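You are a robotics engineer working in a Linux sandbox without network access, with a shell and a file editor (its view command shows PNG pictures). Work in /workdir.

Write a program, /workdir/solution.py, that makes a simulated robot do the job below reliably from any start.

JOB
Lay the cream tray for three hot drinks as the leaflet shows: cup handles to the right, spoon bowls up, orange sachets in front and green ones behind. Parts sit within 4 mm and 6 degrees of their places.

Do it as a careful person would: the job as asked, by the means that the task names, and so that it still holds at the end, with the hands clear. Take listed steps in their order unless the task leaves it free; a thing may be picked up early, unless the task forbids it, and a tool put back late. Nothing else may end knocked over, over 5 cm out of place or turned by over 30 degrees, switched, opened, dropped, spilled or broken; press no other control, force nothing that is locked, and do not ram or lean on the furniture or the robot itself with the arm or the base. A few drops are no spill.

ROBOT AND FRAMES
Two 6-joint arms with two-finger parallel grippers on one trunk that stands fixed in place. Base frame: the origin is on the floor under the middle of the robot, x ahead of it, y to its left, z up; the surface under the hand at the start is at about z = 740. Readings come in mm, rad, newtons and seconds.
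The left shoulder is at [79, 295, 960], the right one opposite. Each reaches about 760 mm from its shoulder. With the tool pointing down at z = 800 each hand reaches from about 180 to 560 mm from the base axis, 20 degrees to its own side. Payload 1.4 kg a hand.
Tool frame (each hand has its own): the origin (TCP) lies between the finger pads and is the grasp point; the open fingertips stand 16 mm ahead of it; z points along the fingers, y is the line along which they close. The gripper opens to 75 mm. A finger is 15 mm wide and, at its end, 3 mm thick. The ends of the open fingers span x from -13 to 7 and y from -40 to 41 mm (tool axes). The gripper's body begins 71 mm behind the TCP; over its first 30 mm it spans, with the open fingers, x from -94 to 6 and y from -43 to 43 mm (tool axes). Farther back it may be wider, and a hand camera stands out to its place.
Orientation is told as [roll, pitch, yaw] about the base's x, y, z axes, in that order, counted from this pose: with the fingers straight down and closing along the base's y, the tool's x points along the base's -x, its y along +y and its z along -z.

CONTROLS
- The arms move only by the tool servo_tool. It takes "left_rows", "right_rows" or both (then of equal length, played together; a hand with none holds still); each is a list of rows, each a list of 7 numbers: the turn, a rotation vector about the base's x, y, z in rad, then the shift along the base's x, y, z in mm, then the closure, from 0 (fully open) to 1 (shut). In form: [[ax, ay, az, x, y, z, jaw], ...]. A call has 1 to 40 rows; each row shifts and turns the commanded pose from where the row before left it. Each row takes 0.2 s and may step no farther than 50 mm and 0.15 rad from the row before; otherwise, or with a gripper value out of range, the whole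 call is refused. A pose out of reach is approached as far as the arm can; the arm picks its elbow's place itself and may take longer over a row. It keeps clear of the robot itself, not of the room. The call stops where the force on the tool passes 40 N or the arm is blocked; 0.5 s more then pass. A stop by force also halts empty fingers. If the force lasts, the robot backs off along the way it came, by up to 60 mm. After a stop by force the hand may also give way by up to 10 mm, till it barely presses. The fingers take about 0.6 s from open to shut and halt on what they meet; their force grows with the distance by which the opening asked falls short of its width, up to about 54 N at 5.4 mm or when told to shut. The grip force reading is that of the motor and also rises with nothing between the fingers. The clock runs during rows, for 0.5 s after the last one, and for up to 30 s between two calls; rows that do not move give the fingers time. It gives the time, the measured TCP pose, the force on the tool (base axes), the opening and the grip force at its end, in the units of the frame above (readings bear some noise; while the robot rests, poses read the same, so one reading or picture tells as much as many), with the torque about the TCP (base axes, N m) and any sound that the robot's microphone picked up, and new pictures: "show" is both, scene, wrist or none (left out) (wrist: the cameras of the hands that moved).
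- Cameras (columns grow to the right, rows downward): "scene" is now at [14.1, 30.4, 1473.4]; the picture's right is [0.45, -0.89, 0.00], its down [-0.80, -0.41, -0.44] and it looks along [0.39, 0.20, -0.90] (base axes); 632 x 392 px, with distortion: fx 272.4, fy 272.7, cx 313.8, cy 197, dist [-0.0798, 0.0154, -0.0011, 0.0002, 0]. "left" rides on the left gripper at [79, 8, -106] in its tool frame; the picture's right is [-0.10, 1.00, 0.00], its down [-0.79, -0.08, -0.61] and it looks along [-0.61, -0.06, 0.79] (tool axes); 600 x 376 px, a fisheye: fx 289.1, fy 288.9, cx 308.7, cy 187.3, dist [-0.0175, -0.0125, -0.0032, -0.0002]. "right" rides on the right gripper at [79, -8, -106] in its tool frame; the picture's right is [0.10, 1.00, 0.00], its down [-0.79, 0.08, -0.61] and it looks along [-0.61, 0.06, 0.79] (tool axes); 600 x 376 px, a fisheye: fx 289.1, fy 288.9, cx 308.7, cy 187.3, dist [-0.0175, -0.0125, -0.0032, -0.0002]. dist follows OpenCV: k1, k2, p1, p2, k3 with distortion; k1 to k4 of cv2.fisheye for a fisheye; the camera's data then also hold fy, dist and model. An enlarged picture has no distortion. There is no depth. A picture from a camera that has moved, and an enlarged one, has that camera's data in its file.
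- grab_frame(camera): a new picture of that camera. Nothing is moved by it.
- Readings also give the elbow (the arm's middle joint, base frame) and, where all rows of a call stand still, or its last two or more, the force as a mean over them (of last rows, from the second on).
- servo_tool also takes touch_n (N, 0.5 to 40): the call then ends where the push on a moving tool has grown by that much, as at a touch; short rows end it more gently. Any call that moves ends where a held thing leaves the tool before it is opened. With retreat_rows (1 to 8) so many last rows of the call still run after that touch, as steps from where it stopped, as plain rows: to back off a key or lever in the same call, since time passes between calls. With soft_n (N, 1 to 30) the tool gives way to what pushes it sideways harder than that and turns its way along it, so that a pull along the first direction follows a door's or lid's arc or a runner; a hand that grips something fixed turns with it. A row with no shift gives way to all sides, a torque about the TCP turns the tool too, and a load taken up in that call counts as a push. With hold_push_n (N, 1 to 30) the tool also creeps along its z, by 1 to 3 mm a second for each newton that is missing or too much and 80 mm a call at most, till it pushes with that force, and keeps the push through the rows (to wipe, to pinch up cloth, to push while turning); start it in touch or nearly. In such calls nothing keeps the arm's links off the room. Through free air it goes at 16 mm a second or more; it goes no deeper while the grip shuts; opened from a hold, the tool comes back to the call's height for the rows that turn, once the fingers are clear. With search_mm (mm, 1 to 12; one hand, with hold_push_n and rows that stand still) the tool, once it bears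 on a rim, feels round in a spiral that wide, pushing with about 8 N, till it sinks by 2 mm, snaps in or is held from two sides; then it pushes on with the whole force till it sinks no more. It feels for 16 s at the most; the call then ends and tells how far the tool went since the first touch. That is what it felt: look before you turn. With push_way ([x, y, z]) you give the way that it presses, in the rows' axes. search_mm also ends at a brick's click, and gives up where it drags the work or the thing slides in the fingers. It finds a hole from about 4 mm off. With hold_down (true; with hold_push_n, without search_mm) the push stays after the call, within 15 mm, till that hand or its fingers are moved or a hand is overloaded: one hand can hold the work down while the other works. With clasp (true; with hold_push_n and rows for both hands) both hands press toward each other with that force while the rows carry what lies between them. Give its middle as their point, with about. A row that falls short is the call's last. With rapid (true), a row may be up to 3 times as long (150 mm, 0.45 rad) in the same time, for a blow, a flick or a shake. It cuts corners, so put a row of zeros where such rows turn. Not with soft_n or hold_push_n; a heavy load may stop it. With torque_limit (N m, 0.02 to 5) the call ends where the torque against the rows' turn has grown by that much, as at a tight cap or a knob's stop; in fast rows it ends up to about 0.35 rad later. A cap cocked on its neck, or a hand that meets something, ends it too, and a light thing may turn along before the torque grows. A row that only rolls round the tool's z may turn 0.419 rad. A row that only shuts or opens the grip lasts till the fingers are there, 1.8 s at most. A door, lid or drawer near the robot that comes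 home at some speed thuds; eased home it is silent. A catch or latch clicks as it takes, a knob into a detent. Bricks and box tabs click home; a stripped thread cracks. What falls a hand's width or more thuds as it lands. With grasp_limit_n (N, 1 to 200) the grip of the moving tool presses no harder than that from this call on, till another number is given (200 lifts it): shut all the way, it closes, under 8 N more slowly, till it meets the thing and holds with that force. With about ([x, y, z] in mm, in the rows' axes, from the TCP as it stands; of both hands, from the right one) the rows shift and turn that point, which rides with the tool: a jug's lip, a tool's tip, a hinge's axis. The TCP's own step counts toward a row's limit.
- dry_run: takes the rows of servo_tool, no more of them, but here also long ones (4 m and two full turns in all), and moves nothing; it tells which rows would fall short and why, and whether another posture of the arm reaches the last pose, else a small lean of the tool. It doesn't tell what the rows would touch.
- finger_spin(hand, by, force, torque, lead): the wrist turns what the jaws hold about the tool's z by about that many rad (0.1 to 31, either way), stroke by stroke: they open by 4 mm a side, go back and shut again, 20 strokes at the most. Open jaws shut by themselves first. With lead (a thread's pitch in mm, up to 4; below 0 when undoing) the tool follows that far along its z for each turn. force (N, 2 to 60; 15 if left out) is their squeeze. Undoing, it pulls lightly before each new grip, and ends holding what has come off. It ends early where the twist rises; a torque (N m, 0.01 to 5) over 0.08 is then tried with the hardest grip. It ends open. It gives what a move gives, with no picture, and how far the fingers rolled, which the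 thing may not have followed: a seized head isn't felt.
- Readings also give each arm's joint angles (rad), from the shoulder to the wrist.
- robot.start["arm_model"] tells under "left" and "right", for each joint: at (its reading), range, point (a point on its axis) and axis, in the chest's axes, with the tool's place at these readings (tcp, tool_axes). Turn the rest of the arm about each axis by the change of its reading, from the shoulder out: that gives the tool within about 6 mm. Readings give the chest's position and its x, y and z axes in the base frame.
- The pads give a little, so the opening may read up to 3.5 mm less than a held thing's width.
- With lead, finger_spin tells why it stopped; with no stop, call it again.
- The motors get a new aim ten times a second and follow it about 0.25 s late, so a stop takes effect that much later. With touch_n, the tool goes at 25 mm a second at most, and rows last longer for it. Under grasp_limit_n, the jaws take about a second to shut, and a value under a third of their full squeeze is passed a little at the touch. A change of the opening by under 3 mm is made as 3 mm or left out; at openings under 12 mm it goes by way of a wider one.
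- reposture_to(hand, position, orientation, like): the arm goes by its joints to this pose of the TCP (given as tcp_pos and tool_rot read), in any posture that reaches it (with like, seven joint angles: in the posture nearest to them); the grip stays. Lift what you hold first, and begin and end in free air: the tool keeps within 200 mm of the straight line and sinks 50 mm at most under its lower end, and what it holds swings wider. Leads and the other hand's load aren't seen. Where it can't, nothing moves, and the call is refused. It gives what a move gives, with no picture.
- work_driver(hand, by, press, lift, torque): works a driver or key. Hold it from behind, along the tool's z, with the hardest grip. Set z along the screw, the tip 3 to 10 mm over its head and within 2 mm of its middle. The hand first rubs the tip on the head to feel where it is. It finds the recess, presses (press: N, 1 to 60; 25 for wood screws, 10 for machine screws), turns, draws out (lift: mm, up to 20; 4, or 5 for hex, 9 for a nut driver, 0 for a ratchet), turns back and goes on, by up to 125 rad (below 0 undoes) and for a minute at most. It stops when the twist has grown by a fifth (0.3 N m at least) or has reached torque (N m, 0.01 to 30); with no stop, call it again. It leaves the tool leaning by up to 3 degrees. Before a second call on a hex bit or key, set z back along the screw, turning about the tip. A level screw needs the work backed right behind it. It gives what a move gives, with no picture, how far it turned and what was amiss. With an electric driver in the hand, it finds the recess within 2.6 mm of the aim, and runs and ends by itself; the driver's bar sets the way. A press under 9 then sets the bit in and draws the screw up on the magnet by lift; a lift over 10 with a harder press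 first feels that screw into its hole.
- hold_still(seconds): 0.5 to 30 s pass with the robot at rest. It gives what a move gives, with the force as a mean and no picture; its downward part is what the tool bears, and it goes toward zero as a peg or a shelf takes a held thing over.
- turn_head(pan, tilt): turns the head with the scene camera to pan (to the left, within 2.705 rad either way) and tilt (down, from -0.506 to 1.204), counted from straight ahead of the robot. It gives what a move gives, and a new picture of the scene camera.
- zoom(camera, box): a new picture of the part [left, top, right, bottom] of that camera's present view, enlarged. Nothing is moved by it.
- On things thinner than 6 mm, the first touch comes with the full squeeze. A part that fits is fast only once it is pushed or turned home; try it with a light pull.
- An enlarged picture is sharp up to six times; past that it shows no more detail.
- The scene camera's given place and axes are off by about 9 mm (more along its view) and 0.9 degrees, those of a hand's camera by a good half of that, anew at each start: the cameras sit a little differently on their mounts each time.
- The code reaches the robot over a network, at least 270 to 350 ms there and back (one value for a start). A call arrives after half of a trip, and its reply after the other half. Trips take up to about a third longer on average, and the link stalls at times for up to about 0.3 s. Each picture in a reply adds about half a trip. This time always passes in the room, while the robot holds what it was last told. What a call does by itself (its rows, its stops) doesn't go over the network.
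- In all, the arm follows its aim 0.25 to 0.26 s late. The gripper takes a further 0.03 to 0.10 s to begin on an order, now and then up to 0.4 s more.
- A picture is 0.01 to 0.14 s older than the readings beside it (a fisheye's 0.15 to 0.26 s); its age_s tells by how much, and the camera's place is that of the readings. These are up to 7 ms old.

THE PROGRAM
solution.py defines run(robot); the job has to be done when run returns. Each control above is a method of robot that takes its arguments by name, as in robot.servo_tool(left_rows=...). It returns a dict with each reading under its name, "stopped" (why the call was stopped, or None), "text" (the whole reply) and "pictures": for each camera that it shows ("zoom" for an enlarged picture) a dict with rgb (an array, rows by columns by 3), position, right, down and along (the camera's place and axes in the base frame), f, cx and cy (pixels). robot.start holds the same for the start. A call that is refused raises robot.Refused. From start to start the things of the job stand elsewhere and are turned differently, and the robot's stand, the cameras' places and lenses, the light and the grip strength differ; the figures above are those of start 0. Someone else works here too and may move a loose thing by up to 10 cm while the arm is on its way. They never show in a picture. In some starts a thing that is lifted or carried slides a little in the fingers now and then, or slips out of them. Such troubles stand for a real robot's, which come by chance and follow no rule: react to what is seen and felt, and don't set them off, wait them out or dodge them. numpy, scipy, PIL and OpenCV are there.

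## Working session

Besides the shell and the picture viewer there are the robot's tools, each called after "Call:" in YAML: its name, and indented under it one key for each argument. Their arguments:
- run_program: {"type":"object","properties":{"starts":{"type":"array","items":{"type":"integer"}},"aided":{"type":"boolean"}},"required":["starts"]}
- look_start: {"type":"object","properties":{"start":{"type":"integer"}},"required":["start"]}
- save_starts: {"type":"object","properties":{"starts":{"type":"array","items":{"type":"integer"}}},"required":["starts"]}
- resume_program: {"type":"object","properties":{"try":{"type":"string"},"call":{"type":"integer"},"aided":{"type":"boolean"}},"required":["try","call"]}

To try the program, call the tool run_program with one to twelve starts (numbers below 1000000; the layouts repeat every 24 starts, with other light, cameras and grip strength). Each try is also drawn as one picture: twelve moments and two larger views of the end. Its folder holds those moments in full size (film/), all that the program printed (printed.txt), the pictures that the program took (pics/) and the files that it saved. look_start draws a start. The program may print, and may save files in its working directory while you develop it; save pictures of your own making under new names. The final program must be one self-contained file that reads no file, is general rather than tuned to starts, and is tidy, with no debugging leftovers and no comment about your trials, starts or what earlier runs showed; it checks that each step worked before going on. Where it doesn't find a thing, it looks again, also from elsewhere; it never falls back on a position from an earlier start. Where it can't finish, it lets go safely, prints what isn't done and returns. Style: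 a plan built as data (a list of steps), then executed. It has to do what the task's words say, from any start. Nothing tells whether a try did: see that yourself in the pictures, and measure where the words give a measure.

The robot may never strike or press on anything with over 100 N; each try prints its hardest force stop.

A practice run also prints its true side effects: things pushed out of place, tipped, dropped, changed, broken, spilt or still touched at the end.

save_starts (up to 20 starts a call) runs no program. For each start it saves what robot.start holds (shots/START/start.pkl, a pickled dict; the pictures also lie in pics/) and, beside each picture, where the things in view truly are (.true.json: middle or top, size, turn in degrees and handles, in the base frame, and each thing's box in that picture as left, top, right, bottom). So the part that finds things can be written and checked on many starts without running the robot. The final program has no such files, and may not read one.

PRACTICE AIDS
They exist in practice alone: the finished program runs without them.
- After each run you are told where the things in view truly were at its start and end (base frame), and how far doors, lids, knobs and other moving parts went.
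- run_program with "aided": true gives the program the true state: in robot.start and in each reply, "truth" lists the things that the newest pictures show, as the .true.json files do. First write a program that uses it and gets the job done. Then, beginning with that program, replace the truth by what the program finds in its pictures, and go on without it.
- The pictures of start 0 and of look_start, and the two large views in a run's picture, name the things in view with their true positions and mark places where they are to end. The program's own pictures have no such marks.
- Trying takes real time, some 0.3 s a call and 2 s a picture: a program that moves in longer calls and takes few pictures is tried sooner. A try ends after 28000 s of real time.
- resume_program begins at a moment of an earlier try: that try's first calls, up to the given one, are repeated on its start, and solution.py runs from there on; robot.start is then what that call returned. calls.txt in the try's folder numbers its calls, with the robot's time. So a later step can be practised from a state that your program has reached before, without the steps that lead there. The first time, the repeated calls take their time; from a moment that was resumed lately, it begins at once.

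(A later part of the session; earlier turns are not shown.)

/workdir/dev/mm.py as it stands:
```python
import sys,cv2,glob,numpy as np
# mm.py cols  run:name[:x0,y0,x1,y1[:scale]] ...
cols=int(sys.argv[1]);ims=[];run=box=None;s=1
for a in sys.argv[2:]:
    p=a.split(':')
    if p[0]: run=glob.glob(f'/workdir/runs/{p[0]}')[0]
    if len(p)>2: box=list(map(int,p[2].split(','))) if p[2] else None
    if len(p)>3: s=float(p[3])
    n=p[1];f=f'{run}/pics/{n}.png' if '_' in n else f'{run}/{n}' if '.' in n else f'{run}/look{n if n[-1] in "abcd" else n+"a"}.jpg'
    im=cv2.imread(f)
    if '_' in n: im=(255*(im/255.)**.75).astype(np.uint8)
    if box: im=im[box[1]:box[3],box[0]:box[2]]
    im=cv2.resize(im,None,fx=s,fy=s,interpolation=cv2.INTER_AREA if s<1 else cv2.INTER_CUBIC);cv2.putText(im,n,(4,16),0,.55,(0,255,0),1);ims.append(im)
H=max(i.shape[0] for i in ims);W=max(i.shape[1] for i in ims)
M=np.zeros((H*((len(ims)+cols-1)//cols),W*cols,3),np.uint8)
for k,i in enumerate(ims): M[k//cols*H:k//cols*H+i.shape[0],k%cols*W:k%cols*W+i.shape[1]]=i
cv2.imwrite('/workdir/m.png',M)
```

Call:
run_program:
  starts: [25,28,37,42,43,50,53,56,58,60,65,70]
  aided: true

```text
start 25: the program ran to its end; ended at 1346 s after 717 calls; force stops 0; side effects: none; picture: runs/024_start25/film.png
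truly, at the start (base frame, mm): cream guest tray middle [466.0, 186.0, 768.0], turned -90.0 degrees; red saucer middle [413.0, 623.0, 759.0], turned 99.0 degrees; red cup middle [412.0, -79.0, 775.0], turned 60.0 degrees; green saucer middle [531.0, 476.0, 759.0], turned -90.0 degrees; green cup middle [313.0, -202.0, 775.0], turned -15.0 degrees; blue saucer middle [277.0, 480.0, 759.0], turned -3.0 degrees; blue cup middle [313.0, -84.0, 775.0], turned 10.0 degrees; small mesh holder middle [703.0, 495.0, 776.0], turned 71.0 degrees; little spoon middle [490.0, -246.0, 814.0], turned -90.0 degrees; little spoon middle [532.0, -246.0, 814.0], turned -90.0 degrees; little spoon middle [574.0, -246.0, 814.0], turned -90.0 degrees; green sachet middle [544.0, -161.0, 794.0], turned -90.0 degrees; green sachet middle [517.0, -91.0, 794.0], turned -90.0 degrees; purple sachet middle [571.0, -91.0, 794.0], turned -90.0 degrees; purple sachet middle [517.0, -161.0, 794.0], turned -90.0 degrees; orange sachet middle [571.0, -161.0, 794.0], turned -90.0 degrees
truly, at the end (base frame, mm): cream guest tray middle [466.0, 186.0, 768.0], turned -90.0 degrees; red saucer middle [413.0, 623.0, 759.0], turned 99.0 degrees; red cup middle [412.0, -79.0, 775.0], turned 60.0 degrees; green saucer middle [531.0, 476.0, 759.0], turned -90.0 degrees; green cup middle [313.0, -202.0, 775.0], turned -15.0 degrees; blue saucer middle [277.0, 480.0, 759.0], turned -3.0 degrees; blue cup middle [313.0, -84.0, 775.0], turned 10.0 degrees; small mesh holder middle [537.0, 334.0, 789.0], turned 30.0 degrees; little spoon middle [490.0, -246.0, 814.0], turned -90.0 degrees; little spoon middle [532.0, -246.0, 814.0], turned -90.0 degrees; little spoon middle [574.0, -246.0, 814.0], turned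 -90.0 degrees; green sachet middle [566.0, 243.0, 795.0], turned -90.0 degrees; green sachet middle [566.0, 171.0, 795.0], turned -90.0 degrees; purple sachet middle [538.0, 242.0, 795.0], turned -90.0 degrees; purple sachet middle [538.0, 172.0, 795.0], turned -90.0 degrees; orange sachet middle [511.0, 242.0, 795.0], turned -90.0 degrees
Stopped: there is no way to bring the spoon to its place
Not done: spoon on the holder
Not done: spoon on the holder
Not done: spoon on the holder
Not done: white jar on the tray
Not done: yellow jar on the tray
Not done: white lid on the white jar
Not done: yellow lid on the yellow jar
Not done: blue saucer on the tray
Not done: green saucer on the tray
Not done: red saucer on the tray
Not done: red cup on the red saucer
Not done: green cup on the green saucer
Not done: blue cup on the blue saucer
gsac 1.1/0.8; psac 1.0/0.7; psac 0.1/0.6; osac 1.0/0.6; gsac 0.1/0.6; gsac 0.8/1.1; psac 0.3/0.9; psac 0.1/1.3; osac 1.1/0.6; osac 0.6/1.0; hhol 0.5/0.0; <there is no way to bring the spoon to its place> calls 717 clock 1345.1

start 28: the program ran to its end; ended at 1633 s after 861 calls; force stops 0; side effects: none; picture: runs/024_start28/film.png
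truly, at the start (base frame, mm): cream guest tray middle [470.0, 170.0, 768.0], turned -90.0 degrees; red saucer middle [479.0, 497.0, 759.0], turned 33.0 degrees; red cup middle [416.0, -95.0, 775.0], turned 60.0 degrees; green saucer middle [650.0, 670.0, 750.0], turned -131.0 degrees; green cup middle [341.0, -207.0, 775.0], turned 0.0 degrees; blue saucer middle [300.0, 469.0, 759.0], turned -69.0 degrees; blue cup middle [317.0, -100.0, 775.0], turned 10.0 degrees; small mesh holder middle [712.0, 491.0, 776.0], turned -28.0 degrees; little spoon middle [494.0, -262.0, 814.0], turned -90.0 degrees; little spoon middle [536.0, -262.0, 814.0], turned -90.0 degrees; little spoon middle [578.0, -262.0, 814.0], turned -90.0 degrees; green sachet middle [548.0, -177.0, 794.0], turned -90.0 degrees; green sachet middle [521.0, -107.0, 794.0], turned -90.0 degrees; purple sachet middle [575.0, -107.0, 794.0], turned -90.0 degrees; purple sachet middle [521.0, -177.0, 794.0], turned -90.0 degrees; orange sachet middle [575.0, -177.0, 794.0], turned -90.0 degrees
truly, at the end (base frame, mm): cream guest tray middle [470.0, 170.0, 768.0], turned -90.0 degrees; red saucer middle [479.0, 497.0, 759.0], turned 33.0 degrees; red cup middle [416.0, -95.0, 775.0], turned 60.0 degrees; green saucer middle [650.0, 670.0, 750.0], turned -131.0 degrees; green cup middle [341.0, -207.0, 775.0], turned 0.0 degrees; blue saucer middle [300.0, 469.0, 759.0], turned -69.0 degrees; blue cup middle [317.0, -100.0, 775.0], turned 10.0 degrees; small mesh holder middle [543.0, 318.0, 789.0], turned -95.0 degrees; little spoon middle [494.0, -262.0, 814.0], turned -90.0 degrees; little spoon middle [565.0, 316.0, 818.0], turned -91.0 degrees; little spoon middle [578.0, -262.0, 814.0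], turned -90.0 degrees; green sachet middle [570.0, 224.0, 795.0], turned -90.0 degrees; green sachet middle [568.0, 156.0, 795.0], turned -90.0 degrees; purple sachet middle [542.0, 226.0, 795.0], turned -90.0 degrees; purple sachet middle [541.0, 156.0, 795.0], turned -90.0 degrees; orange sachet middle [515.0, 225.0, 795.0], turned -90.0 degrees
Stopped: there is no way to bring the spoon to its place
Not done: spoon on the holder
Not done: spoon on the holder
Not done: white jar on the tray
Not done: yellow jar on the tray
Not done: white lid on the white jar
Not done: yellow lid on the yellow jar
Not done: blue saucer on the tray
Not done: green saucer on the tray
Not done: red saucer on the tray
Not done: red cup on the red saucer
Not done: green cup on the green saucer
Not done: blue cup on the blue saucer
gsac 0.5/1.2; psac 0.7/1.1; psac 0.4/1.0; osac 1.5/0.7; gsac 0.2/0.6; gsac 1.7/0.2; psac 0.7/0.9; psac 0.5/1.0; osac 1.1/0.5; osac 0.7/0.6; hhol 1.0/0.4; sspo 1.0/2.9; sspo 3.7/2.2; <there is no way to bring the spoon to its place> calls 861 clock 1632.1

start 37: the program ran to its end; ended at 1371 s after 738 calls; force stops 0; side effects: none; picture: runs/024_start37/film.png
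truly, at the start (base frame, mm): cream guest tray middle [470.0, 120.0, 768.0], turned -90.0 degrees; red saucer middle [410.0, 515.0, 759.0], turned -90.0 degrees; red cup middle [416.0, -145.0, 775.0], turned 60.0 degrees; green saucer middle [715.0, 418.0, 750.0], turned 171.0 degrees; green cup middle [316.0, -268.0, 775.0], turned -15.0 degrees; blue saucer middle [315.0, 405.0, 759.0], turned -90.0 degrees; blue cup middle [317.0, -150.0, 775.0], turned 10.0 degrees; small mesh holder middle [533.0, 592.0, 783.0], turned 5.0 degrees; little spoon middle [493.0, -312.0, 814.0], turned -90.0 degrees; little spoon middle [535.0, -312.0, 814.0], turned -90.0 degrees; little spoon middle [577.0, -312.0, 814.0], turned -90.0 degrees; green sachet middle [548.0, -227.0, 794.0], turned -90.0 degrees; green sachet middle [521.0, -157.0, 794.0], turned -90.0 degrees; purple sachet middle [575.0, -157.0, 794.0], turned -90.0 degrees; purple sachet middle [521.0, -227.0, 794.0], turned -90.0 degrees; orange sachet middle [575.0, -227.0, 794.0], turned -90.0 degrees
truly, at the end (base frame, mm): cream guest tray middle [470.0, 120.0, 768.0], turned -90.0 degrees; red saucer middle [410.0, 515.0, 759.0], turned -90.0 degrees; red cup middle [416.0, -145.0, 775.0], turned 60.0 degrees; green saucer middle [715.0, 418.0, 750.0], turned 171.0 degrees; green cup middle [316.0, -268.0, 775.0], turned -15.0 degrees; blue saucer middle [315.0, 405.0, 759.0], turned -90.0 degrees; blue cup middle [317.0, -150.0, 775.0], turned 10.0 degrees; small mesh holder middle [541.0, 268.0, 789.0], turned -89.0 degrees; little spoon middle [494.0, -312.0, 814.0], turned -90.0 degrees; little spoon middle [536.0, -312.0, 814.0], turned -90.0 degrees; little spoon middle [578.0, -312.0, 814.0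], turned -90.0 degrees; green sachet middle [569.0, 175.0, 795.0], turned -90.0 degrees; green sachet middle [568.0, 106.0, 795.0], turned -90.0 degrees; purple sachet middle [543.0, 176.0, 795.0], turned -90.0 degrees; purple sachet middle [542.0, 106.0, 795.0], turned -90.0 degrees; orange sachet middle [515.0, 107.0, 795.0], turned -91.0 degrees
Stopped: there is no way to bring the spoon to its place
Not done: spoon on the holder
Not done: spoon on the holder
Not done: spoon on the holder
Not done: white jar on the tray
Not done: yellow jar on the tray
Not done: white lid on the white jar
Not done: yellow lid on the yellow jar
Not done: blue saucer on the tray
Not done: green saucer on the tray
Not done: red saucer on the tray
Not done: red cup on the red saucer
Not done: green cup on the green saucer
Not done: blue cup on the blue saucer
gsac 0.5/1.0; psac 1.4/0.6; psac 0.2/1.0; osac 0.9/0.6; gsac 0.9/1.2; gsac 0.9/0.5; gsac 1.0/0.5; psac 1.2/0.8; psac 1.1/1.5; osac 2.6/3.7; osac 0.9/1.1; hhol 0.3/0.4; <there is no way to bring the spoon to its place> calls 738 clock 1369.4

start 42: the program ran to its end; ended at 2625 s after 1470 calls; force stops 0; side effects: none; picture: runs/024_start42/film.png
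truly, at the start (base frame, mm): cream guest tray middle [420.0, 120.0, 768.0], turned -90.0 degrees; red saucer middle [383.0, 589.0, 757.0], turned 153.0 degrees; red cup middle [366.0, -145.0, 775.0], turned 60.0 degrees; green saucer middle [485.0, 410.0, 759.0], turned -90.0 degrees; green cup middle [266.0, -268.0, 775.0], turned -15.0 degrees; blue saucer middle [287.0, 421.0, 759.0], turned 110.0 degrees; blue cup middle [267.0, -150.0, 775.0], turned 10.0 degrees; small mesh holder middle [534.0, 628.0, 776.0], turned -21.0 degrees; little spoon middle [443.0, -312.0, 814.0], turned -90.0 degrees; little spoon middle [485.0, -312.0, 814.0], turned -90.0 degrees; little spoon middle [527.0, -312.0, 814.0], turned -90.0 degrees; green sachet middle [498.0, -227.0, 794.0], turned -90.0 degrees; green sachet middle [471.0, -157.0, 794.0], turned -90.0 degrees; purple sachet middle [525.0, -157.0, 794.0], turned -90.0 degrees; purple sachet middle [471.0, -227.0, 794.0], turned -90.0 degrees; orange sachet middle [525.0, -227.0, 794.0], turned -90.0 degrees
truly, at the end (base frame, mm): cream guest tray middle [420.0, 120.0, 768.0], turned -90.0 degrees; red saucer middle [358.0, 247.0, 763.0], turned 30.0 degrees; red cup middle [361.0, 235.0, 784.0], turned -83.0 degrees; green saucer middle [358.0, 120.0, 763.0], turned -151.0 degrees; green cup middle [357.0, 108.0, 784.0], turned -90.0 degrees; blue saucer middle [358.0, -8.0, 763.0], turned 95.0 degrees; blue cup middle [358.0, -19.0, 784.0], turned -90.0 degrees; small mesh holder middle [491.0, 268.0, 789.0], turned -93.0 degrees; little spoon middle [479.0, 251.0, 818.0], turned 147.0 degrees; little spoon middle [482.0, 286.0, 818.0], turned 26.0 degrees; little spoon middle [510.0, 267.0, 818.0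], turned -93.0 degrees; green sachet middle [520.0, 176.0, 795.0], turned -90.0 degrees; green sachet middle [520.0, 106.0, 795.0], turned -90.0 degrees; purple sachet middle [492.0, 175.0, 795.0], turned -90.0 degrees; purple sachet middle [493.0, 106.0, 795.0], turned -90.0 degrees; orange sachet middle [465.0, 106.0, 795.0], turned -91.0 degrees
gsac 0.6/0.8; psac 0.8/0.7; osac 3.4/4.2; osac 0.7/0.9; gsac 1.4/0.7; gsac 0.6/1.2; psac 0.7/1.1; osac 0.8/0.9; hhol 1.2/1.4; sspo 0.6/0.8; sspo 1.1/1.0; sspo 1.6/2.4; sspo 0.7/0.5; wjar 1.3/0.0; yjar 0.6/0.0; wlid 1.1/0.0; ylid 0.6/0.0; bsau 0.5/0.0; gsau 0.1/0.0; rsau 1.0/0.0; rcup 0.8/1.1; gcup 0.3/0.5; rcup 1.6/0.8; bcup 0.8/0.1 calls 1470 clock 2611.5

start 43: the program ran to its end; ended at 420 s after 223 calls; force stops 0; side effects: none; picture: runs/024_start43/film.png
truly, at the start (base frame, mm): cream guest tray middle [468.0, 241.0, 768.0], turned -89.0 degrees; red saucer middle [480.0, 780.0, 750.0], turned -91.0 degrees; red cup middle [417.0, -25.0, 775.0], turned 61.0 degrees; green saucer middle [502.0, 512.0, 759.0], turned 92.0 degrees; green cup middle [319.0, -149.0, 775.0], turned -14.0 degrees; blue saucer middle [311.0, 524.0, 759.0], turned -89.0 degrees; blue cup middle [318.0, -31.0, 775.0], turned 11.0 degrees; small mesh holder middle [700.0, 599.0, 776.0], turned -65.0 degrees; little spoon middle [496.0, -191.0, 814.0], turned -89.0 degrees; little spoon middle [538.0, -191.0, 814.0], turned -89.0 degrees; green sachet middle [550.0, -106.0, 794.0], turned -89.0 degrees; green sachet middle [522.0, -36.0, 794.0], turned -89.0 degrees; purple sachet middle [576.0, -35.0, 794.0], turned -89.0 degrees; purple sachet middle [523.0, -106.0, 794.0], turned -89.0 degrees; orange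 sachet middle [577.0, -105.0, 794.0], turned -89.0 degrees; orange sachet middle [549.0, -36.0, 794.0], turned -89.0 degrees
truly, at the end (base frame, mm): cream guest tray middle [468.0, 241.0, 768.0], turned -89.0 degrees; red saucer middle [480.0, 780.0, 750.0], turned -91.0 degrees; red cup middle [417.0, -25.0, 775.0], turned 61.0 degrees; green saucer middle [502.0, 512.0, 759.0], turned 92.0 degrees; green cup middle [319.0, -149.0, 775.0], turned -14.0 degrees; blue saucer middle [311.0, 524.0, 759.0], turned -89.0 degrees; blue cup middle [318.0, -31.0, 775.0], turned 11.0 degrees; small mesh holder middle [700.0, 599.0, 776.0], turned -65.0 degrees; little spoon middle [496.0, -191.0, 814.0], turned -89.0 degrees; little spoon middle [538.0, -191.0, 814.0], turned -89.0 degrees; little spoon middle [580.0, -190.0, 814.0], turned -89.0 degrees; green sachet middle [547.0, -104.0, 794.0], turned -91.0 degrees; green sachet middle [567.0, 228.0, 795.0], turned -90.0 degrees; purple sachet middle [575.0, -35.0, 794.0], turned -91.0 degrees; purple sachet middle [541.0, 227.0, 795.0], turned -90.0 degrees; orange sachet middle [574.0, -105.0, 794.0], turned -90.0 degrees
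Stopped: there is no way to bring the green sachet to its place
Not done: green sachet on the tray
Not done: purple sachet on the tray
Not done: orange sachet on the tray
Not done: holder on the tray
Not done: spoon on the holder
Not done: spoon on the holder
Not done: spoon on the holder
Not done: white jar on the tray
Not done: yellow jar on the tray
Not done: white lid on the white jar
Not done: yellow lid on the yellow jar
Not done: blue saucer on the tray
Not done: green saucer on the tray
Not done: red saucer on the tray
Not done: red cup on the red saucer
Not done: green cup on the green saucer
Not done: blue cup on the blue saucer
gsac 0.6/1.0; psac 0.7/0.4; osac 0.9/0.9; <there is no way to bring the green sachet to its place> calls 223 clock 418.7

start 50: the program ran to its end; ended at 2558 s after 1385 calls; force stops 0; side effects: none; picture: runs/024_start50/film.png
truly, at the start (base frame, mm): cream guest tray middle [420.0, 220.0, 768.0], turned -90.0 degrees; red saucer middle [360.0, 615.0, 759.0], turned -90.0 degrees; red cup middle [366.0, -45.0, 775.0], turned 60.0 degrees; green saucer middle [551.0, 527.0, 759.0], turned -91.0 degrees; green cup middle [279.0, -177.0, 775.0], turned -128.0 degrees; blue saucer middle [265.0, 505.0, 759.0], turned -90.0 degrees; blue cup middle [267.0, -50.0, 775.0], turned 10.0 degrees; small mesh holder middle [494.0, 659.0, 785.0], turned 171.0 degrees; little spoon middle [443.0, -212.0, 814.0], turned -90.0 degrees; little spoon middle [485.0, -212.0, 814.0], turned -90.0 degrees; little spoon middle [527.0, -212.0, 814.0], turned -90.0 degrees; green sachet middle [498.0, -127.0, 794.0], turned -90.0 degrees; green sachet middle [471.0, -57.0, 794.0], turned -90.0 degrees; purple sachet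 middle [525.0, -57.0, 794.0], turned -90.0 degrees; purple sachet middle [471.0, -127.0, 794.0], turned -90.0 degrees; orange sachet middle [525.0, -127.0, 794.0], turned -90.0 degrees
truly, at the end (base frame, mm): cream guest tray middle [420.0, 220.0, 768.0], turned -90.0 degrees; red saucer middle [358.0, 347.0, 763.0], turned -165.0 degrees; red cup middle [359.0, 335.0, 784.0], turned -89.0 degrees; green saucer middle [358.0, 220.0, 763.0], turned -151.0 degrees; green cup middle [357.0, 207.0, 784.0], turned -91.0 degrees; blue saucer middle [358.0, 92.0, 763.0], turned -118.0 degrees; blue cup middle [358.0, 82.0, 784.0], turned -89.0 degrees; small mesh holder middle [494.0, 369.0, 789.0], turned 152.0 degrees; little spoon middle [512.0, 370.0, 818.0], turned -89.0 degrees; little spoon middle [485.0, 351.0, 818.0], turned 154.0 degrees; little spoon middle [483.0, 386.0, 818.0], turned 31.0 degrees; green sachet middle [519.0, 275.0, 795.0], turned -90.0 degrees; green sachet middle [519.0, 205.0, 795.0], turned -90.0 degrees; purple sachet middle [492.0, 275.0, 795.0], turned -90.0 degrees; purple sachet middle [492.0, 205.0, 795.0], turned -90.0 degrees; orange sachet middle [465.0, 276.0, 795.0], turned -90.0 degrees
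gsac 0.9/0.8; psac 0.9/1.0; osac 0.7/0.6; gsac 0.5/0.9; gsac 1.1/0.5; psac 0.8/0.7; osac 0.5/1.3; osac 0.5/1.0; hhol 0.5/0.5; sspo 0.6/0.5; sspo 0.7/1.6; sspo 1.4/1.5; sspo 1.0/1.0; sspo 0.7/1.9; sspo 0.1/1.6; wjar 0.8/0.0; yjar 0.8/0.0; wlid 0.4/0.0; ylid 0.3/0.0; bsau 0.8/0.0; gsau 0.3/0.0; rsau 1.0/0.0; rcup 0.4/0.8; gcup 1.3/0.1; bcup 1.2/0.4 calls 1385 clock 2543.8

start 53: the program ran to its end; ended at 2344 s after 1247 calls; force stops 0; side effects: none; picture: runs/024_start53/film.png
truly, at the start (base frame, mm): cream guest tray middle [416.0, 235.0, 768.0], turned -91.0 degrees; red saucer middle [367.0, 676.0, 759.0], turned -120.0 degrees; red cup middle [359.0, -29.0, 775.0], turned 59.0 degrees; green saucer middle [584.0, 574.0, 755.0], turned -20.0 degrees; green cup middle [258.0, -151.0, 775.0], turned -16.0 degrees; blue saucer middle [265.0, 522.0, 759.0], turned -91.0 degrees; blue cup middle [260.0, -33.0, 775.0], turned 9.0 degrees; small mesh holder middle [528.0, 743.0, 776.0], turned 164.0 degrees; little spoon middle [435.0, -197.0, 814.0], turned -91.0 degrees; little spoon middle [477.0, -198.0, 814.0], turned -91.0 degrees; little spoon middle [519.0, -198.0, 814.0], turned -91.0 degrees; green sachet middle [490.0, -113.0, 794.0], turned -91.0 degrees; green sachet middle [464.0, -42.0, 794.0], turned -91.0 degrees; purple sachet middle [518.0, -43.0, 794.0], turned -91.0 degrees; purple sachet middle [463.0, -112.0, 794.0], turned -91.0 degrees; orange sachet middle [517.0, -113.0, 794.0], turned -91.0 degrees
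truly, at the end (base frame, mm): cream guest tray middle [416.0, 235.0, 768.0], turned -91.0 degrees; red saucer middle [367.0, 676.0, 759.0], turned -120.0 degrees; red cup middle [359.0, -29.0, 775.0], turned 59.0 degrees; green saucer middle [585.0, 574.0, 755.0], turned -20.0 degrees; green cup middle [258.0, -151.0, 775.0], turned -16.0 degrees; blue saucer middle [264.0, 522.0, 759.0], turned -91.0 degrees; blue cup middle [260.0, -33.0, 775.0], turned 9.0 degrees; small mesh holder middle [492.0, 382.0, 789.0], turned 20.0 degrees; little spoon middle [480.0, 370.0, 818.0], turned 155.0 degrees; little spoon middle [486.0, 397.0, 818.0], turned 23.0 degrees; little spoon middle [496.0, 371.0, 804.0], turned -156.0 degrees; green sachet middle [516.0, 290.0, 795.0], turned -91.0 degrees; green sachet middle [515.0, 220.0, 795.0], turned -91.0 degrees; purple sachet middle [489.0, 290.0, 795.0], turned -90.0 degrees; purple sachet middle [488.0, 220.0, 795.0], turned -91.0 degrees; orange sachet middle [461.0, 290.0, 795.0], turned -91.0 degrees
Stopped: there is no way to bring the spoon to its place
Not done: holder on the tray
Not done: spoon on the holder
Not done: spoon on the holder
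Not done: spoon on the holder
Not done: white jar on the tray
Not done: yellow jar on the tray
Not done: white lid on the white jar
Not done: yellow lid on the yellow jar
Not done: blue saucer on the tray
Not done: green saucer on the tray
Not done: red saucer on the tray
Not done: red cup on the red saucer
Not done: green cup on the green saucer
Not done: blue cup on the blue saucer
gsac 0.4/0.8; psac 0.6/0.8; osac 0.4/1.3; gsac 0.9/0.7; psac 0.1/2.1; osac 0.6/1.7; osac 0.2/1.1; hhol 0.6/0.9; sspo 1.6/0.8; sspo 0.8/0.8; sspo 1.3/2.7; sspo 1.5/1.8; <the holder cannot be put down with this grip>; <the holder cannot be put down with this grip>; <the holder cannot be put down with this grip>; <the holder cannot be put down with this grip>; <the holder cannot be put down with this grip>; hhol 4.2/0.0; hhol 0.9/0.3; sspo 3.9/4.0; <the tray is not where it should be>; sspo 3.9/2.6; <the holder is not where it should be>; <the holder is not where it should be>; <the holder is not where it should be>; <the holder is not where it should be>; <the holder is not where it should be>; <the holder is not where it should be>; <the spoon slipped from the left hand>; <FOUND spoon True>; <there is no way to bring the spoon to its place> calls 1247 clock 2340.7

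start 56: the program ran to its end; ended at 2705 s after 1465 calls; force stops 0; side effects: none; picture: runs/024_start56/film.png
truly, at the start (base frame, mm): cream guest tray middle [412.0, 152.0, 768.0], turned -90.0 degrees; red saucer middle [366.0, 695.0, 750.0], turned -51.0 degrees; red cup middle [359.0, -113.0, 775.0], turned 60.0 degrees; green saucer middle [453.0, 488.0, 759.0], turned 173.0 degrees; green cup middle [284.0, -245.0, 775.0], turned 50.0 degrees; blue saucer middle [257.0, 437.0, 759.0], turned -90.0 degrees; blue cup middle [260.0, -118.0, 775.0], turned 10.0 degrees; small mesh holder middle [651.0, 488.0, 776.0], turned 13.0 degrees; little spoon middle [437.0, -280.0, 814.0], turned -90.0 degrees; little spoon middle [479.0, -280.0, 814.0], turned -90.0 degrees; little spoon middle [521.0, -280.0, 814.0], turned -90.0 degrees; green sachet middle [491.0, -195.0, 794.0], turned -90.0 degrees; green sachet middle [464.0, -125.0, 794.0], turned -90.0 degrees; purple sachet middle [518.0, -125.0, 794.0], turned -90.0 degrees; purple sachet middle [464.0, -195.0, 794.0], turned -90.0 degrees; orange sachet middle [518.0, -195.0, 794.0], turned -90.0 degrees
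truly, at the end (base frame, mm): cream guest tray middle [413.0, 152.0, 768.0], turned -90.0 degrees; red saucer middle [351.0, 279.0, 763.0], turned -172.0 degrees; red cup middle [350.0, 267.0, 784.0], turned -92.0 degrees; green saucer middle [351.0, 152.0, 763.0], turned 97.0 degrees; green cup middle [350.0, 138.0, 784.0], turned -90.0 degrees; blue saucer middle [351.0, 24.0, 763.0], turned -117.0 degrees; blue cup middle [352.0, 13.0, 784.0], turned -91.0 degrees; small mesh holder middle [486.0, 301.0, 789.0], turned 31.0 degrees; little spoon middle [505.0, 302.0, 818.0], turned -89.0 degrees; little spoon middle [477.0, 316.0, 818.0], turned 29.0 degrees; little spoon middle [477.0, 286.0, 818.0], turned 153.0 degrees; green sachet middle [511.0, 208.0, 795.0], turned -90.0 degrees; green sachet middle [512.0, 137.0, 795.0], turned -90.0 degrees; purple sachet middle [484.0, 138.0, 795.0], turned -90.0 degrees; purple sachet middle [484.0, 208.0, 795.0], turned -90.0 degrees; orange sachet middle [457.0, 208.0, 795.0], turned -90.0 degrees
gsac 0.6/0.3; psac 0.3/1.6; osac 0.4/1.0; gsac 0.9/1.4; gsac 0.6/1.6; psac 0.1/1.4; osac 1.1/1.5; osac 0.6/1.5; hhol 0.3/0.5; sspo 2.2/1.4; sspo 0.6/0.9; sspo 2.2/2.7; sspo 0.9/0.8; sspo 2.4/1.6; wjar 1.3/0.0; yjar 1.0/0.0; wlid 0.7/0.0; ylid 0.4/0.0; bsau 0.2/0.0; gsau 0.4/0.0; rsau 0.8/0.0; rcup 0.6/0.2; gcup 1.8/0.1; bcup 1.5/0.3; gcup 1.7/0.5; gcup 0.9/0.3 calls 1465 clock 2690.3

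start 58: the program ran to its end; ended at 1099 s after 568 calls; force stops 1, the hardest at 40 N; side effects: dt sachet is still touched; picture: runs/024_start58/film.png
truly, at the start (base frame, mm): cream guest tray middle [470.0, 170.0, 768.0], turned -90.0 degrees; red saucer middle [428.0, 638.0, 757.0], turned 84.0 degrees; red cup middle [416.0, -95.0, 775.0], turned 60.0 degrees; green saucer middle [535.0, 460.0, 759.0], turned -90.0 degrees; green cup middle [316.0, -218.0, 775.0], turned -15.0 degrees; blue saucer middle [315.0, 455.0, 759.0], turned -90.0 degrees; blue cup middle [317.0, -100.0, 775.0], turned 10.0 degrees; small mesh holder middle [721.0, 485.0, 776.0], turned -98.0 degrees; little spoon middle [493.0, -262.0, 814.0], turned -90.0 degrees; little spoon middle [535.0, -262.0, 814.0], turned -90.0 degrees; little spoon middle [577.0, -262.0, 814.0], turned -90.0 degrees; green sachet middle [548.0, -177.0, 794.0], turned -90.0 degrees; green sachet middle [521.0, -107.0, 794.0], turned -90.0 degrees; purple sachet middle [575.0, -107.0, 794.0], turned -90.0 degrees; purple sachet middle [521.0, -177.0, 794.0], turned -90.0 degrees; orange sachet middle [575.0, -177.0, 794.0], turned -90.0 degrees
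truly, at the end (base frame, mm): cream guest tray middle [470.0, 170.0, 768.0], turned -90.0 degrees; red saucer middle [428.0, 639.0, 757.0], turned 84.0 degrees; red cup middle [416.0, -95.0, 775.0], turned 60.0 degrees; green saucer middle [535.0, 460.0, 759.0], turned -90.0 degrees; green cup middle [316.0, -218.0, 775.0], turned -15.0 degrees; blue saucer middle [315.0, 455.0, 759.0], turned -90.0 degrees; blue cup middle [317.0, -100.0, 775.0], turned 10.0 degrees; small mesh holder middle [721.0, 485.0, 776.0], turned -98.0 degrees; little spoon middle [494.0, -262.0, 814.0], turned -90.0 degrees; little spoon middle [536.0, -262.0, 814.0], turned -90.0 degrees; little spoon middle [578.0, -262.0, 814.0], turned -90.0 degrees; green sachet middle [572.0, 226.0, 795.0], turned -90.0 degrees; green sachet middle [568.0, 155.0, 795.0], turned -90.0 degrees; purple sachet middle [561.0, 225.0, 853.0], turned -89.0 degrees; purple sachet middle [542.0, 156.0, 795.0], turned -90.0 degrees; orange sachet middle [577.0, -180.0, 794.0], turned -91.0 degrees
Stopped: the purple sachet cannot be put down
Not done: purple sachet on the tray
Not done: orange sachet on the tray
Not done: holder on the tray
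Not done: spoon on the holder
Not done: spoon on the holder
Not done: spoon on the holder
Not done: white jar on the tray
Not done: yellow jar on the tray
Not done: white lid on the white jar
Not done: yellow lid on the yellow jar
Not done: blue saucer on the tray
Not done: green saucer on the tray
Not done: red saucer on the tray
Not done: red cup on the red saucer
Not done: green cup on the green saucer
Not done: blue cup on the blue saucer
gsac 1.0/0.7; <the left arm stopped: stopped in row 5 (left hand): the force on the tool passed its limit at 40 N (the readings are from after the stop); the commanded pose is now the measured one>; <MOVED green sachet >; <FOUND green sachet False>; <MOVED purple sachet >; <FOUND purple sachet False>; <MOVED orange sachet >; <FOUND orange sachet False>; <FOUND purple sachet False>; <FOUND orange sachet False>; psac 0.1/0.9; <MOVED purple sachet >; <FOUND purple sachet True>; <MOVED orange sachet >; <FOUND orange sachet True>; psac 0.4/0.6; osac 1.4/1.1; gsac 0.8/0.6; gsac 0.9/0.7; <the left arm stopped: row 11 (row 11: joint 4, 6 at its end (1 is at the shoulder); short by 6.0 mm and 0.035 rad)>; <the purple sachet cannot be put down with this grip>; <the purple sachet cannot be put down with this grip>; <the purple sachet cannot be put down with this grip>; <the purple sachet cannot be put down with this grip>; <the purple sachet cannot be put down with this grip>; <the purple sachet cannot be put down with this grip>; <the purple sachet cannot be put down with this grip>; <the purple sachet cannot be put down with this grip>; <the purple sachet cannot be put down with this grip>; <the purple sachet cannot be put down with this grip>; <the purple sachet cannot be put down> calls 568 clock 1099.2

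start 60: the program ran to its end; ended at 2295 s after 1250 calls; force stops 0; side effects: none; picture: runs/024_start60/film.png
truly, at the start (base frame, mm): cream guest tray middle [470.0, 170.0, 768.0], turned -90.0 degrees; red saucer middle [432.0, 674.0, 750.0], turned -14.0 degrees; red cup middle [416.0, -95.0, 775.0], turned 60.0 degrees; green saucer middle [708.0, 490.0, 750.0], turned -84.0 degrees; green cup middle [330.0, -225.0, 775.0], turned -36.0 degrees; blue saucer middle [364.0, 454.0, 759.0], turned 68.0 degrees; blue cup middle [317.0, -100.0, 775.0], turned 10.0 degrees; small mesh holder middle [620.0, 695.0, 776.0], turned 16.0 degrees; little spoon middle [493.0, -262.0, 814.0], turned -90.0 degrees; little spoon middle [535.0, -262.0, 814.0], turned -90.0 degrees; little spoon middle [577.0, -262.0, 814.0], turned -90.0 degrees; green sachet middle [548.0, -177.0, 794.0], turned -90.0 degrees; green sachet middle [521.0, -107.0, 794.0], turned -90.0 degrees; purple sachet middle [575.0, -107.0, 794.0], turned -90.0 degrees; purple sachet middle [521.0, -177.0, 794.0], turned -90.0 degrees; orange sachet middle [575.0, -177.0, 794.0], turned -90.0 degrees
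truly, at the end (base frame, mm): cream guest tray middle [470.0, 170.0, 768.0], turned -90.0 degrees; red saucer middle [432.0, 674.0, 750.0], turned -14.0 degrees; red cup middle [416.0, -95.0, 775.0], turned 60.0 degrees; green saucer middle [708.0, 490.0, 750.0], turned -84.0 degrees; green cup middle [330.0, -225.0, 775.0], turned -36.0 degrees; blue saucer middle [364.0, 454.0, 759.0], turned 68.0 degrees; blue cup middle [317.0, -100.0, 775.0], turned 10.0 degrees; small mesh holder middle [544.0, 318.0, 789.0], turned 23.0 degrees; little spoon middle [561.0, 316.0, 818.0], turned -95.0 degrees; little spoon middle [531.0, 303.0, 818.0], turned 145.0 degrees; little spoon middle [536.0, 335.0, 818.0], turned 24.0 degrees; green sachet middle [569.0, 225.0, 795.0], turned -90.0 degrees; green sachet middle [570.0, 156.0, 795.0], turned -90.0 degrees; purple sachet middle [542.0, 155.0, 795.0], turned -90.0 degrees; purple sachet middle [543.0, 225.0, 795.0], turned -90.0 degrees; orange sachet middle [515.0, 225.0, 795.0], turned -90.0 degrees
Stopped: there is no way to bring the holder to its place
Not done: holder on the tray
Not done: white jar on the tray
Not done: yellow jar on the tray
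Not done: white lid on the white jar
Not done: yellow lid on the yellow jar
Not done: blue saucer on the tray
Not done: green saucer on the tray
Not done: red saucer on the tray
Not done: red cup on the red saucer
Not done: green cup on the green saucer
Not done: blue cup on the blue saucer
gsac 0.7/0.5; psac 0.5/0.9; osac 0.6/0.7; gsac 0.9/0.7; gsac 0.8/1.7; psac 0.7/0.9; psac 1.1/0.8; osac 0.8/0.9; osac 0.6/0.8; hhol 0.3/0.1; sspo 0.8/1.2; sspo 1.8/2.1; hhol 0.8/0.8; sspo 1.9/3.8; sspo 0.6/0.9; sspo 1.5/2.1; sspo 0.7/0.6; <there is no way to bring the holder to its place> calls 1250 clock 2294.1

start 65: the program ran to its end; ended at 2777 s after 1537 calls; force stops 0; side effects: none; picture: runs/024_start65/film.png
truly, at the start (base frame, mm): cream guest tray middle [420.0, 270.0, 768.0], turned -90.0 degrees; red saucer middle [365.0, 715.0, 759.0], turned 119.0 degrees; red cup middle [366.0, 5.0, 775.0], turned 60.0 degrees; green saucer middle [569.0, 580.0, 757.0], turned -16.0 degrees; green cup middle [266.0, -118.0, 775.0], turned -15.0 degrees; blue saucer middle [265.0, 555.0, 759.0], turned -90.0 degrees; blue cup middle [267.0, 0.0, 775.0], turned 10.0 degrees; small mesh holder middle [501.0, 717.0, 785.0], turned -171.0 degrees; little spoon middle [444.0, -162.0, 814.0], turned -90.0 degrees; little spoon middle [486.0, -162.0, 814.0], turned -90.0 degrees; little spoon middle [528.0, -162.0, 814.0], turned -90.0 degrees; green sachet middle [498.0, -77.0, 794.0], turned -90.0 degrees; green sachet middle [471.0, -7.0, 794.0], turned -90.0 degrees; purple sachet middle [525.0, -7.0, 794.0], turned -90.0 degrees; purple sachet middle [471.0, -77.0, 794.0], turned -90.0 degrees; orange sachet middle [525.0, -77.0, 794.0], turned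 -90.0 degrees
truly, at the end (base frame, mm): cream guest tray middle [420.0, 270.0, 768.0], turned -90.0 degrees; red saucer middle [358.0, 397.0, 763.0], turned 43.0 degrees; red cup middle [358.0, 385.0, 784.0], turned -91.0 degrees; green saucer middle [358.0, 270.0, 763.0], turned -88.0 degrees; green cup middle [358.0, 259.0, 784.0], turned -93.0 degrees; blue saucer middle [358.0, 142.0, 763.0], turned -135.0 degrees; blue cup middle [359.0, 131.0, 784.0], turned -91.0 degrees; small mesh holder middle [492.0, 418.0, 789.0], turned 152.0 degrees; little spoon middle [512.0, 420.0, 818.0], turned -88.0 degrees; little spoon middle [483.0, 400.0, 818.0], turned 152.0 degrees; little spoon middle [482.0, 434.0, 818.0], turned 32.0 degrees; green sachet middle [519.0, 326.0, 795.0], turned -90.0 degrees; green sachet middle [519.0, 256.0, 795.0], turned -90.0 degrees; purple sachet middle [492.0, 326.0, 795.0], turned -90.0 degrees; purple sachet middle [492.0, 257.0, 795.0], turned -90.0 degrees; orange sachet middle [465.0, 325.0, 795.0], turned -90.0 degrees
gsac 0.2/0.7; psac 0.7/1.1; osac 0.4/1.2; gsac 0.8/1.6; gsac 0.6/0.7; psac 0.6/0.8; osac 4.2/3.8; osac 0.7/1.1; hhol 0.5/0.1; sspo 2.2/2.5; sspo 2.4/4.2; sspo 1.5/1.5; sspo 0.7/0.8; sspo 2.1/2.3; sspo 1.1/2.0; sspo 1.1/1.2; sspo 0.7/0.9; wjar 0.4/0.0; yjar 1.2/0.0; wlid 0.9/0.0; ylid 0.3/0.0; bsau 0.4/0.0; gsau 0.8/0.0; rsau 1.6/0.0; rcup 0.5/0.7; gcup 1.0/1.4; bcup 2.1/0.6; bcup 1.1/0.3 calls 1537 clock 2762.3

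start 70: the program ran to its end; ended at 2010 s after 1069 calls; force stops 0; side effects: none; picture: runs/024_start70/film.png
truly, at the start (base frame, mm): cream guest tray middle [470.0, 133.0, 768.0], turned -90.0 degrees; red saucer middle [380.0, 605.0, 757.0], turned -128.0 degrees; red cup middle [415.0, -132.0, 775.0], turned 60.0 degrees; green saucer middle [536.0, 423.0, 759.0], turned -90.0 degrees; green cup middle [315.0, -255.0, 775.0], turned -15.0 degrees; blue saucer middle [374.0, 422.0, 759.0], turned -122.0 degrees; blue cup middle [316.0, -136.0, 775.0], turned 10.0 degrees; small mesh holder middle [625.0, 537.0, 783.0], turned 69.0 degrees; little spoon middle [492.0, -299.0, 814.0], turned -90.0 degrees; little spoon middle [534.0, -299.0, 814.0], turned -90.0 degrees; little spoon middle [576.0, -299.0, 814.0], turned -90.0 degrees; green sachet middle [547.0, -214.0, 794.0], turned -90.0 degrees; green sachet middle [520.0, -144.0, 794.0], turned -90.0 degrees; purple sachet middle [574.0, -144.0, 794.0], turned -90.0 degrees; purple sachet middle [520.0, -214.0, 794.0], turned -90.0 degrees; orange sachet middle [574.0, -214.0, 794.0], turned -90.0 degrees
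truly, at the end (base frame, mm): cream guest tray middle [470.0, 133.0, 768.0], turned -90.0 degrees; red saucer middle [380.0, 606.0, 757.0], turned -128.0 degrees; red cup middle [415.0, -132.0, 775.0], turned 60.0 degrees; green saucer middle [536.0, 423.0, 759.0], turned -90.0 degrees; green cup middle [315.0, -255.0, 775.0], turned -15.0 degrees; blue saucer middle [374.0, 422.0, 759.0], turned -122.0 degrees; blue cup middle [316.0, -137.0, 775.0], turned 10.0 degrees; small mesh holder middle [542.0, 281.0, 789.0], turned 26.0 degrees; little spoon middle [530.0, 265.0, 818.0], turned 149.0 degrees; little spoon middle [563.0, 280.0, 818.0], turned -93.0 degrees; little spoon middle [534.0, 299.0, 818.0], turned 26.0 degrees; green sachet middle [568.0, 187.0, 795.0], turned -90.0 degrees; green sachet middle [568.0, 118.0, 795.0], turned -91.0 degrees; purple sachet middle [542.0, 188.0, 795.0], turned -90.0 degrees; purple sachet middle [541.0, 118.0, 795.0], turned -90.0 degrees; orange sachet middle [514.0, 189.0, 795.0], turned -90.0 degrees
Stopped: there is no way to bring the holder to its place
Not done: white jar on the tray
Not done: yellow jar on the tray
Not done: white lid on the white jar
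Not done: yellow lid on the yellow jar
Not done: blue saucer on the tray
Not done: green saucer on the tray
Not done: red saucer on the tray
Not done: red cup on the red saucer
Not done: green cup on the green saucer
Not done: blue cup on the blue saucer
gsac 0.9/0.7; psac 0.6/0.9; psac 0.8/1.4; osac 1.3/0.3; gsac 0.3/0.5; gsac 1.3/0.7; psac 0.6/0.9; osac 0.7/0.8; osac 3.4/4.8; osac 0.6/0.9; hhol 0.6/0.3; sspo 2.6/4.0; sspo 1.6/1.4; sspo 0.2/2.3; sspo 1.8/2.3; sspo 0.3/1.2; <there is no way to bring the holder to its place> calls 1069 clock 2008.2
```

```bash
cd /workdir
sed -n '/===== green sachet 1/,/TROUBLE/p' runs/024_start58/log.txt | cut -c1-200 | tail -22;  grep -E "cup" runs/024_start42/log.txt | grep -E "^(placed|measure|L.*rcup)" | cut -c1-200
```

```text
L058 c479 cam[-1.4 -0.2 0.2 0.1 0.0 -0.0] gsac 0.96/69 [-1.4 0.0 -0.1 -0.0 -0.2 0.0] tray 0.90/690
  lower 40.4 [ 0.8  1.0 -0.6  0.5 -0.1  0.1] [ 0.6  0.5 -0.3]
  at rim [ 0.3  0.4  0.2  0.5 -0.1  0.1]
L059 c493 cam[-0.6 -0.7 -0.3 -0.0 -0.0 0.0] gsac 0.00/0 [0.0 0.0 0.0 0.0 0.0 0.0] tray 0.91/315
  lower 0 [ 1.4 -0.0  1.1  0.5 -0.3  0.0] [ 2.6  0.5 -0.3]
  released 54.0
L060 c502 cam[-0.5 -0.4 -0.2 0.0 -0.0 -0.0] gsac 0.96/53 [0.1 0.2 0.0 0.4 0.4 0.1] tray 0.96/742
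placed green sachet 0.9/0.7 mine 98.5 56.3 45.6 0.1 0.7 TRUE 98.0 56.0 46.0 0.0 0.0
doubts
===== purple sachet 1 call 505 clock 997.0 cpu 126
route purple sachet 20.1 left True False
L061! c507 cam[0.1 0.1 -0.6 0.0 -0.0 -0.1] psac 0.00/0 [-0.0 -0.0 -0.0 -0.0 -0.0 -0.0] tray 0.00/0
L062! c509 cam[0.0 0.0 0.2 0.0 -0.0 -0.0] psac 0.00/0 [0.0 0.0 0.0 0.0 0.0 0.0] tray 0.00/0
  approach [-3.5  2.5 -9.6  0.7  0.8 -0.2]
L063! c521 cam[-0.5 -0.5 0.7 0.0 0.0 -0.1] psac 0.00/0 [-0.0 -0.0 -0.0 -0.0 -0.0 -0.0] tray 0.93/15
  at [ 0.5  0.3  1.0 -0.0 -0.3 -0.1] [ 2.5 -0.8 -0.5]
  width 5.3
L064! c529 cam[0.8 0.1 0.0 -0.0 -0.0 0.1] psac 0.00/0 [0.0 0.0 0.0 0.0 0.0 0.0] tray 0.00/0
  put cost 8.31 [8.3 inf]
L065! c532 cam[0.3 -0.2 0.2 -0.0 -0.0 0.1] psac 0.97/71 [-8.9 0.0 3.7 -0.0 8.1 0.0] tray 0.99/624
  lower 92 [ -1.2   2.0 -10.7  -7.5   0.9  -1.5] [1.4 1.0 0.5]
TROUBLE Trouble('the left arm stopped: row 11 (row 11: joint 4, 6 at its end (1 is at the shoulder); short by 6.0 mm and 0.035 rad)') call 533 carry_out:2258 put:2035 descend:2014 step:353 follow:340 
L195 c1265 cam[-0.7 0.2 0.2 -0.0 -0.0 0.0] rcup 0.93/102 [0.1 -0.1 -0.1 0.0 -0.0 -0.2] tray 0.78/49
L196 c1267 cam[-0.4 -0.2 0.1 -0.0 0.0 -0.0] rcup 0.92/101 [0.1 0.2 -0.0 -0.0 -0.0 -0.2] tray 0.89/45
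L197 c1273 cam[0.1 0.2 0.0 -0.0 -0.0 0.0] rcup 0.99/91 [-0.0 -0.1 -0.1 0.0 -0.0 0.0] tray 0.64/39
L198 c1279 cam[0.1 0.4 -0.4 0.0 0.0 0.0] rcup 0.80/84 [-0.2 0.5 1.6 -1.2 0.6 -0.4] tray 0.89/37
L199 c1282 cam[0.5 -0.0 0.5 -0.0 0.0 0.1] rsau 0.86/98 [0.1 0.3 -0.0 -0.0 0.0 0.0] rcup 0.70/203 [0.7 0.9 0.1 -1.7 1.3 -0.9] tray 0.90/221
L200! c1288 cam[-0.2 0.0 0.1 0.0 0.0 0.0] rcup 0.63/204 [0.0 -0.0 -0.2 -0.7 0.1 -0.2] tray 0.91/203
L201 c1294 cam[-0.0 0.2 -0.1 0.0 0.0 0.0] rcup 0.80/70 [0.0 -0.1 -0.4 0.0 -0.2 0.1] tray 0.89/93
L202 c1302 cam[0.3 -0.1 -0.1 0.0 -0.0 0.0] rcup 0.66/219 [0.8 0.6 0.2 -0.3 1.5 -1.0] tray 0.90/222
placed red cup 0.8/1.1 mine -61.8 128.2 35.3 -92.6 0.0 TRUE -62.0 116.0 35.0 -1.0 1.0
placed green cup 0.3/0.5 mine -62.4 0.2 34.3 -89.5 0.0 TRUE -63.0 -12.0 35.0 0.0 0.0
L211! c1351 cam[-0.5 -0.1 0.1 0.0 0.0 -0.0] rcup 0.56/124 [-0.1 -0.0 0.1 0.0 0.0 -0.6] rsau 0.98/46 [0.2 -0.1 -0.0 0.0 0.0 -0.7] tray 0.87/86
L212! c1353 cam[0.4 0.1 0.1 -0.0 -0.0 0.0] rcup 0.58/123 [-0.0 0.0 0.1 0.0 0.0 -0.1] rsau 0.98/44 [-0.1 -0.0 0.0 0.0 0.0 -0.1] tray 0.83/82
L213! c1359 cam[-0.2 -0.3 0.0 -0.0 0.0 0.0] rcup 0.60/118 [-0.0 -0.0 0.0 0.0 0.0 0.1] rsau 0.95/42 [0.2 -0.0 -0.0 0.0 0.0 0.1] tray 0.79/76
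L214! c1369 cam[0.5 0.2 0.0 0.0 -0.0 0.0] rcup 0.56/121 [-0.0 -0.5 2.0 1.3 0.9 0.3] tray 0.84/80
L215! c1372 cam[0.2 -0.7 -0.0 0.0 -0.0 -0.0] rsau 0.91/94 [0.0 0.1 -0.1 -0.0 0.0 -0.0] rcup 0.61/245 [0.2 -0.8 1.4 1.4 1.0 0.0] tray 0.88/216
L216! c1378 cam[-0.3 0.1 -0.1 0.0 0.0 -0.0] rcup 0.58/244 [0.1 0.1 0.1 0.4 0.1 0.5] tray 0.86/195
L217! c1383 cam[0.1 -0.0 0.2 -0.0 -0.0 0.0] rcup 0.63/108 [0.1 0.2 0.1 0.1 0.0 0.2] tray 0.82/71
L218! c1391 cam[0.6 0.4 -0.1 0.0 -0.0 0.0] rcup 0.60/253 [1.1 -0.2 0.3 0.5 1.1 -0.6] tray 0.87/216
placed red cup 1.6/0.8 mine -60.3 127.5 34.6 -92.0 0.0 TRUE -59.0 115.0 35.0 7.0 0.0
placed blue cup 0.8/0.1 mine -62.1 -127.1 34.1 -90.6 0.0 TRUE -62.0 -139.0 35.0 0.0 0.0
measure red cup 0.67/125 [0.4 -0.2 0.0 -0.1 0.3 -0.2] mine -59.7 127.7 34.6 -92.2 0.3 TRUE -59.0 115.0 35.0 7.0 0.0
measure green cup 0.65/127 [-0.1 -0.0 -0.0 0.0 0.2 0.8] mine -62.0 0.3 34.2 -89.0 0.2 TRUE -63.0 -12.0 35.0 0.0 0.0
measure blue cup 0.67/126 [0.7 -0.1 0.0 0.0 0.1 1.2] mine -61.5 -127.0 34.1 -89.3 0.1 TRUE -62.0 -139.0 35.0 0.0 0.0
```

```bash
cd /workdir; python3 dev/mm.py 3 024_start42:218b:150,100,800,560:0.9 :211a:100,0,800,480:0.85 :202b:150,100,800,560:0.9 024_start58:065b::0.62 :065a::0.65 :063a; sed -n '1,/TROUBLE/p' runs/024_start58/log.txt | cut -c1-200 | tail -12
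```

```text
L017 c99 cam[-1.2 -1.0 0.3 -0.0 0.0 -0.0] gsac 0.00/0 [-0.0 -0.0 -0.0 -0.0 -0.0 -0.0] tray 0.92/358
  lower 0 [ 1.2  1.0  1.8  0.2 -0.5  0.2] [-0.2 -0.4 -0.4]
  released 54.0
L018 c108 cam[-0.9 -0.5 0.6 -0.0 -0.0 -0.0] gsac 0.98/53 [0.0 0.0 0.0 -0.1 0.1 0.0] tray 0.96/866
placed green sachet 1.0/0.7 mine 98.6 -14.7 45.6 -0.2 0.7 TRUE 98.0 -15.0 46.0 0.0 0.0
doubts
===== purple sachet 1 call 111 clock 231.3 cpu 27
route purple sachet 13.1 left True False
L019! c113 cam[-1.2 0.2 -1.0 0.1 0.1 -0.1] psac 0.00/0 [-0.0 -0.0 -0.0 -0.0 -0.0 -0.0] bbox 1.00/24 [7.3 -5.8 0.4 -0.0 0.0 -0.4] tray 0.00/0
L020 c115 cam[-0.7 0.2 -1.6 0.0 0.2 -0.1] psac 0.00/0 [0.0 0.0 0.0 0.0 0.0 0.0] bbox 0.97/67 [1.1 -0.1 0.9 0.0 -0.0 0.3] tray 0.00/0
  approach [ 17.4 -10.5  33.3  -2.5  -4.2   1.0]
TROUBLE Trouble('the left arm stopped: stopped in row 5 (left hand): the force on the tool passed its limit at 40 N (the readings are from after the stop); the commanded pose is now the measured one')
```

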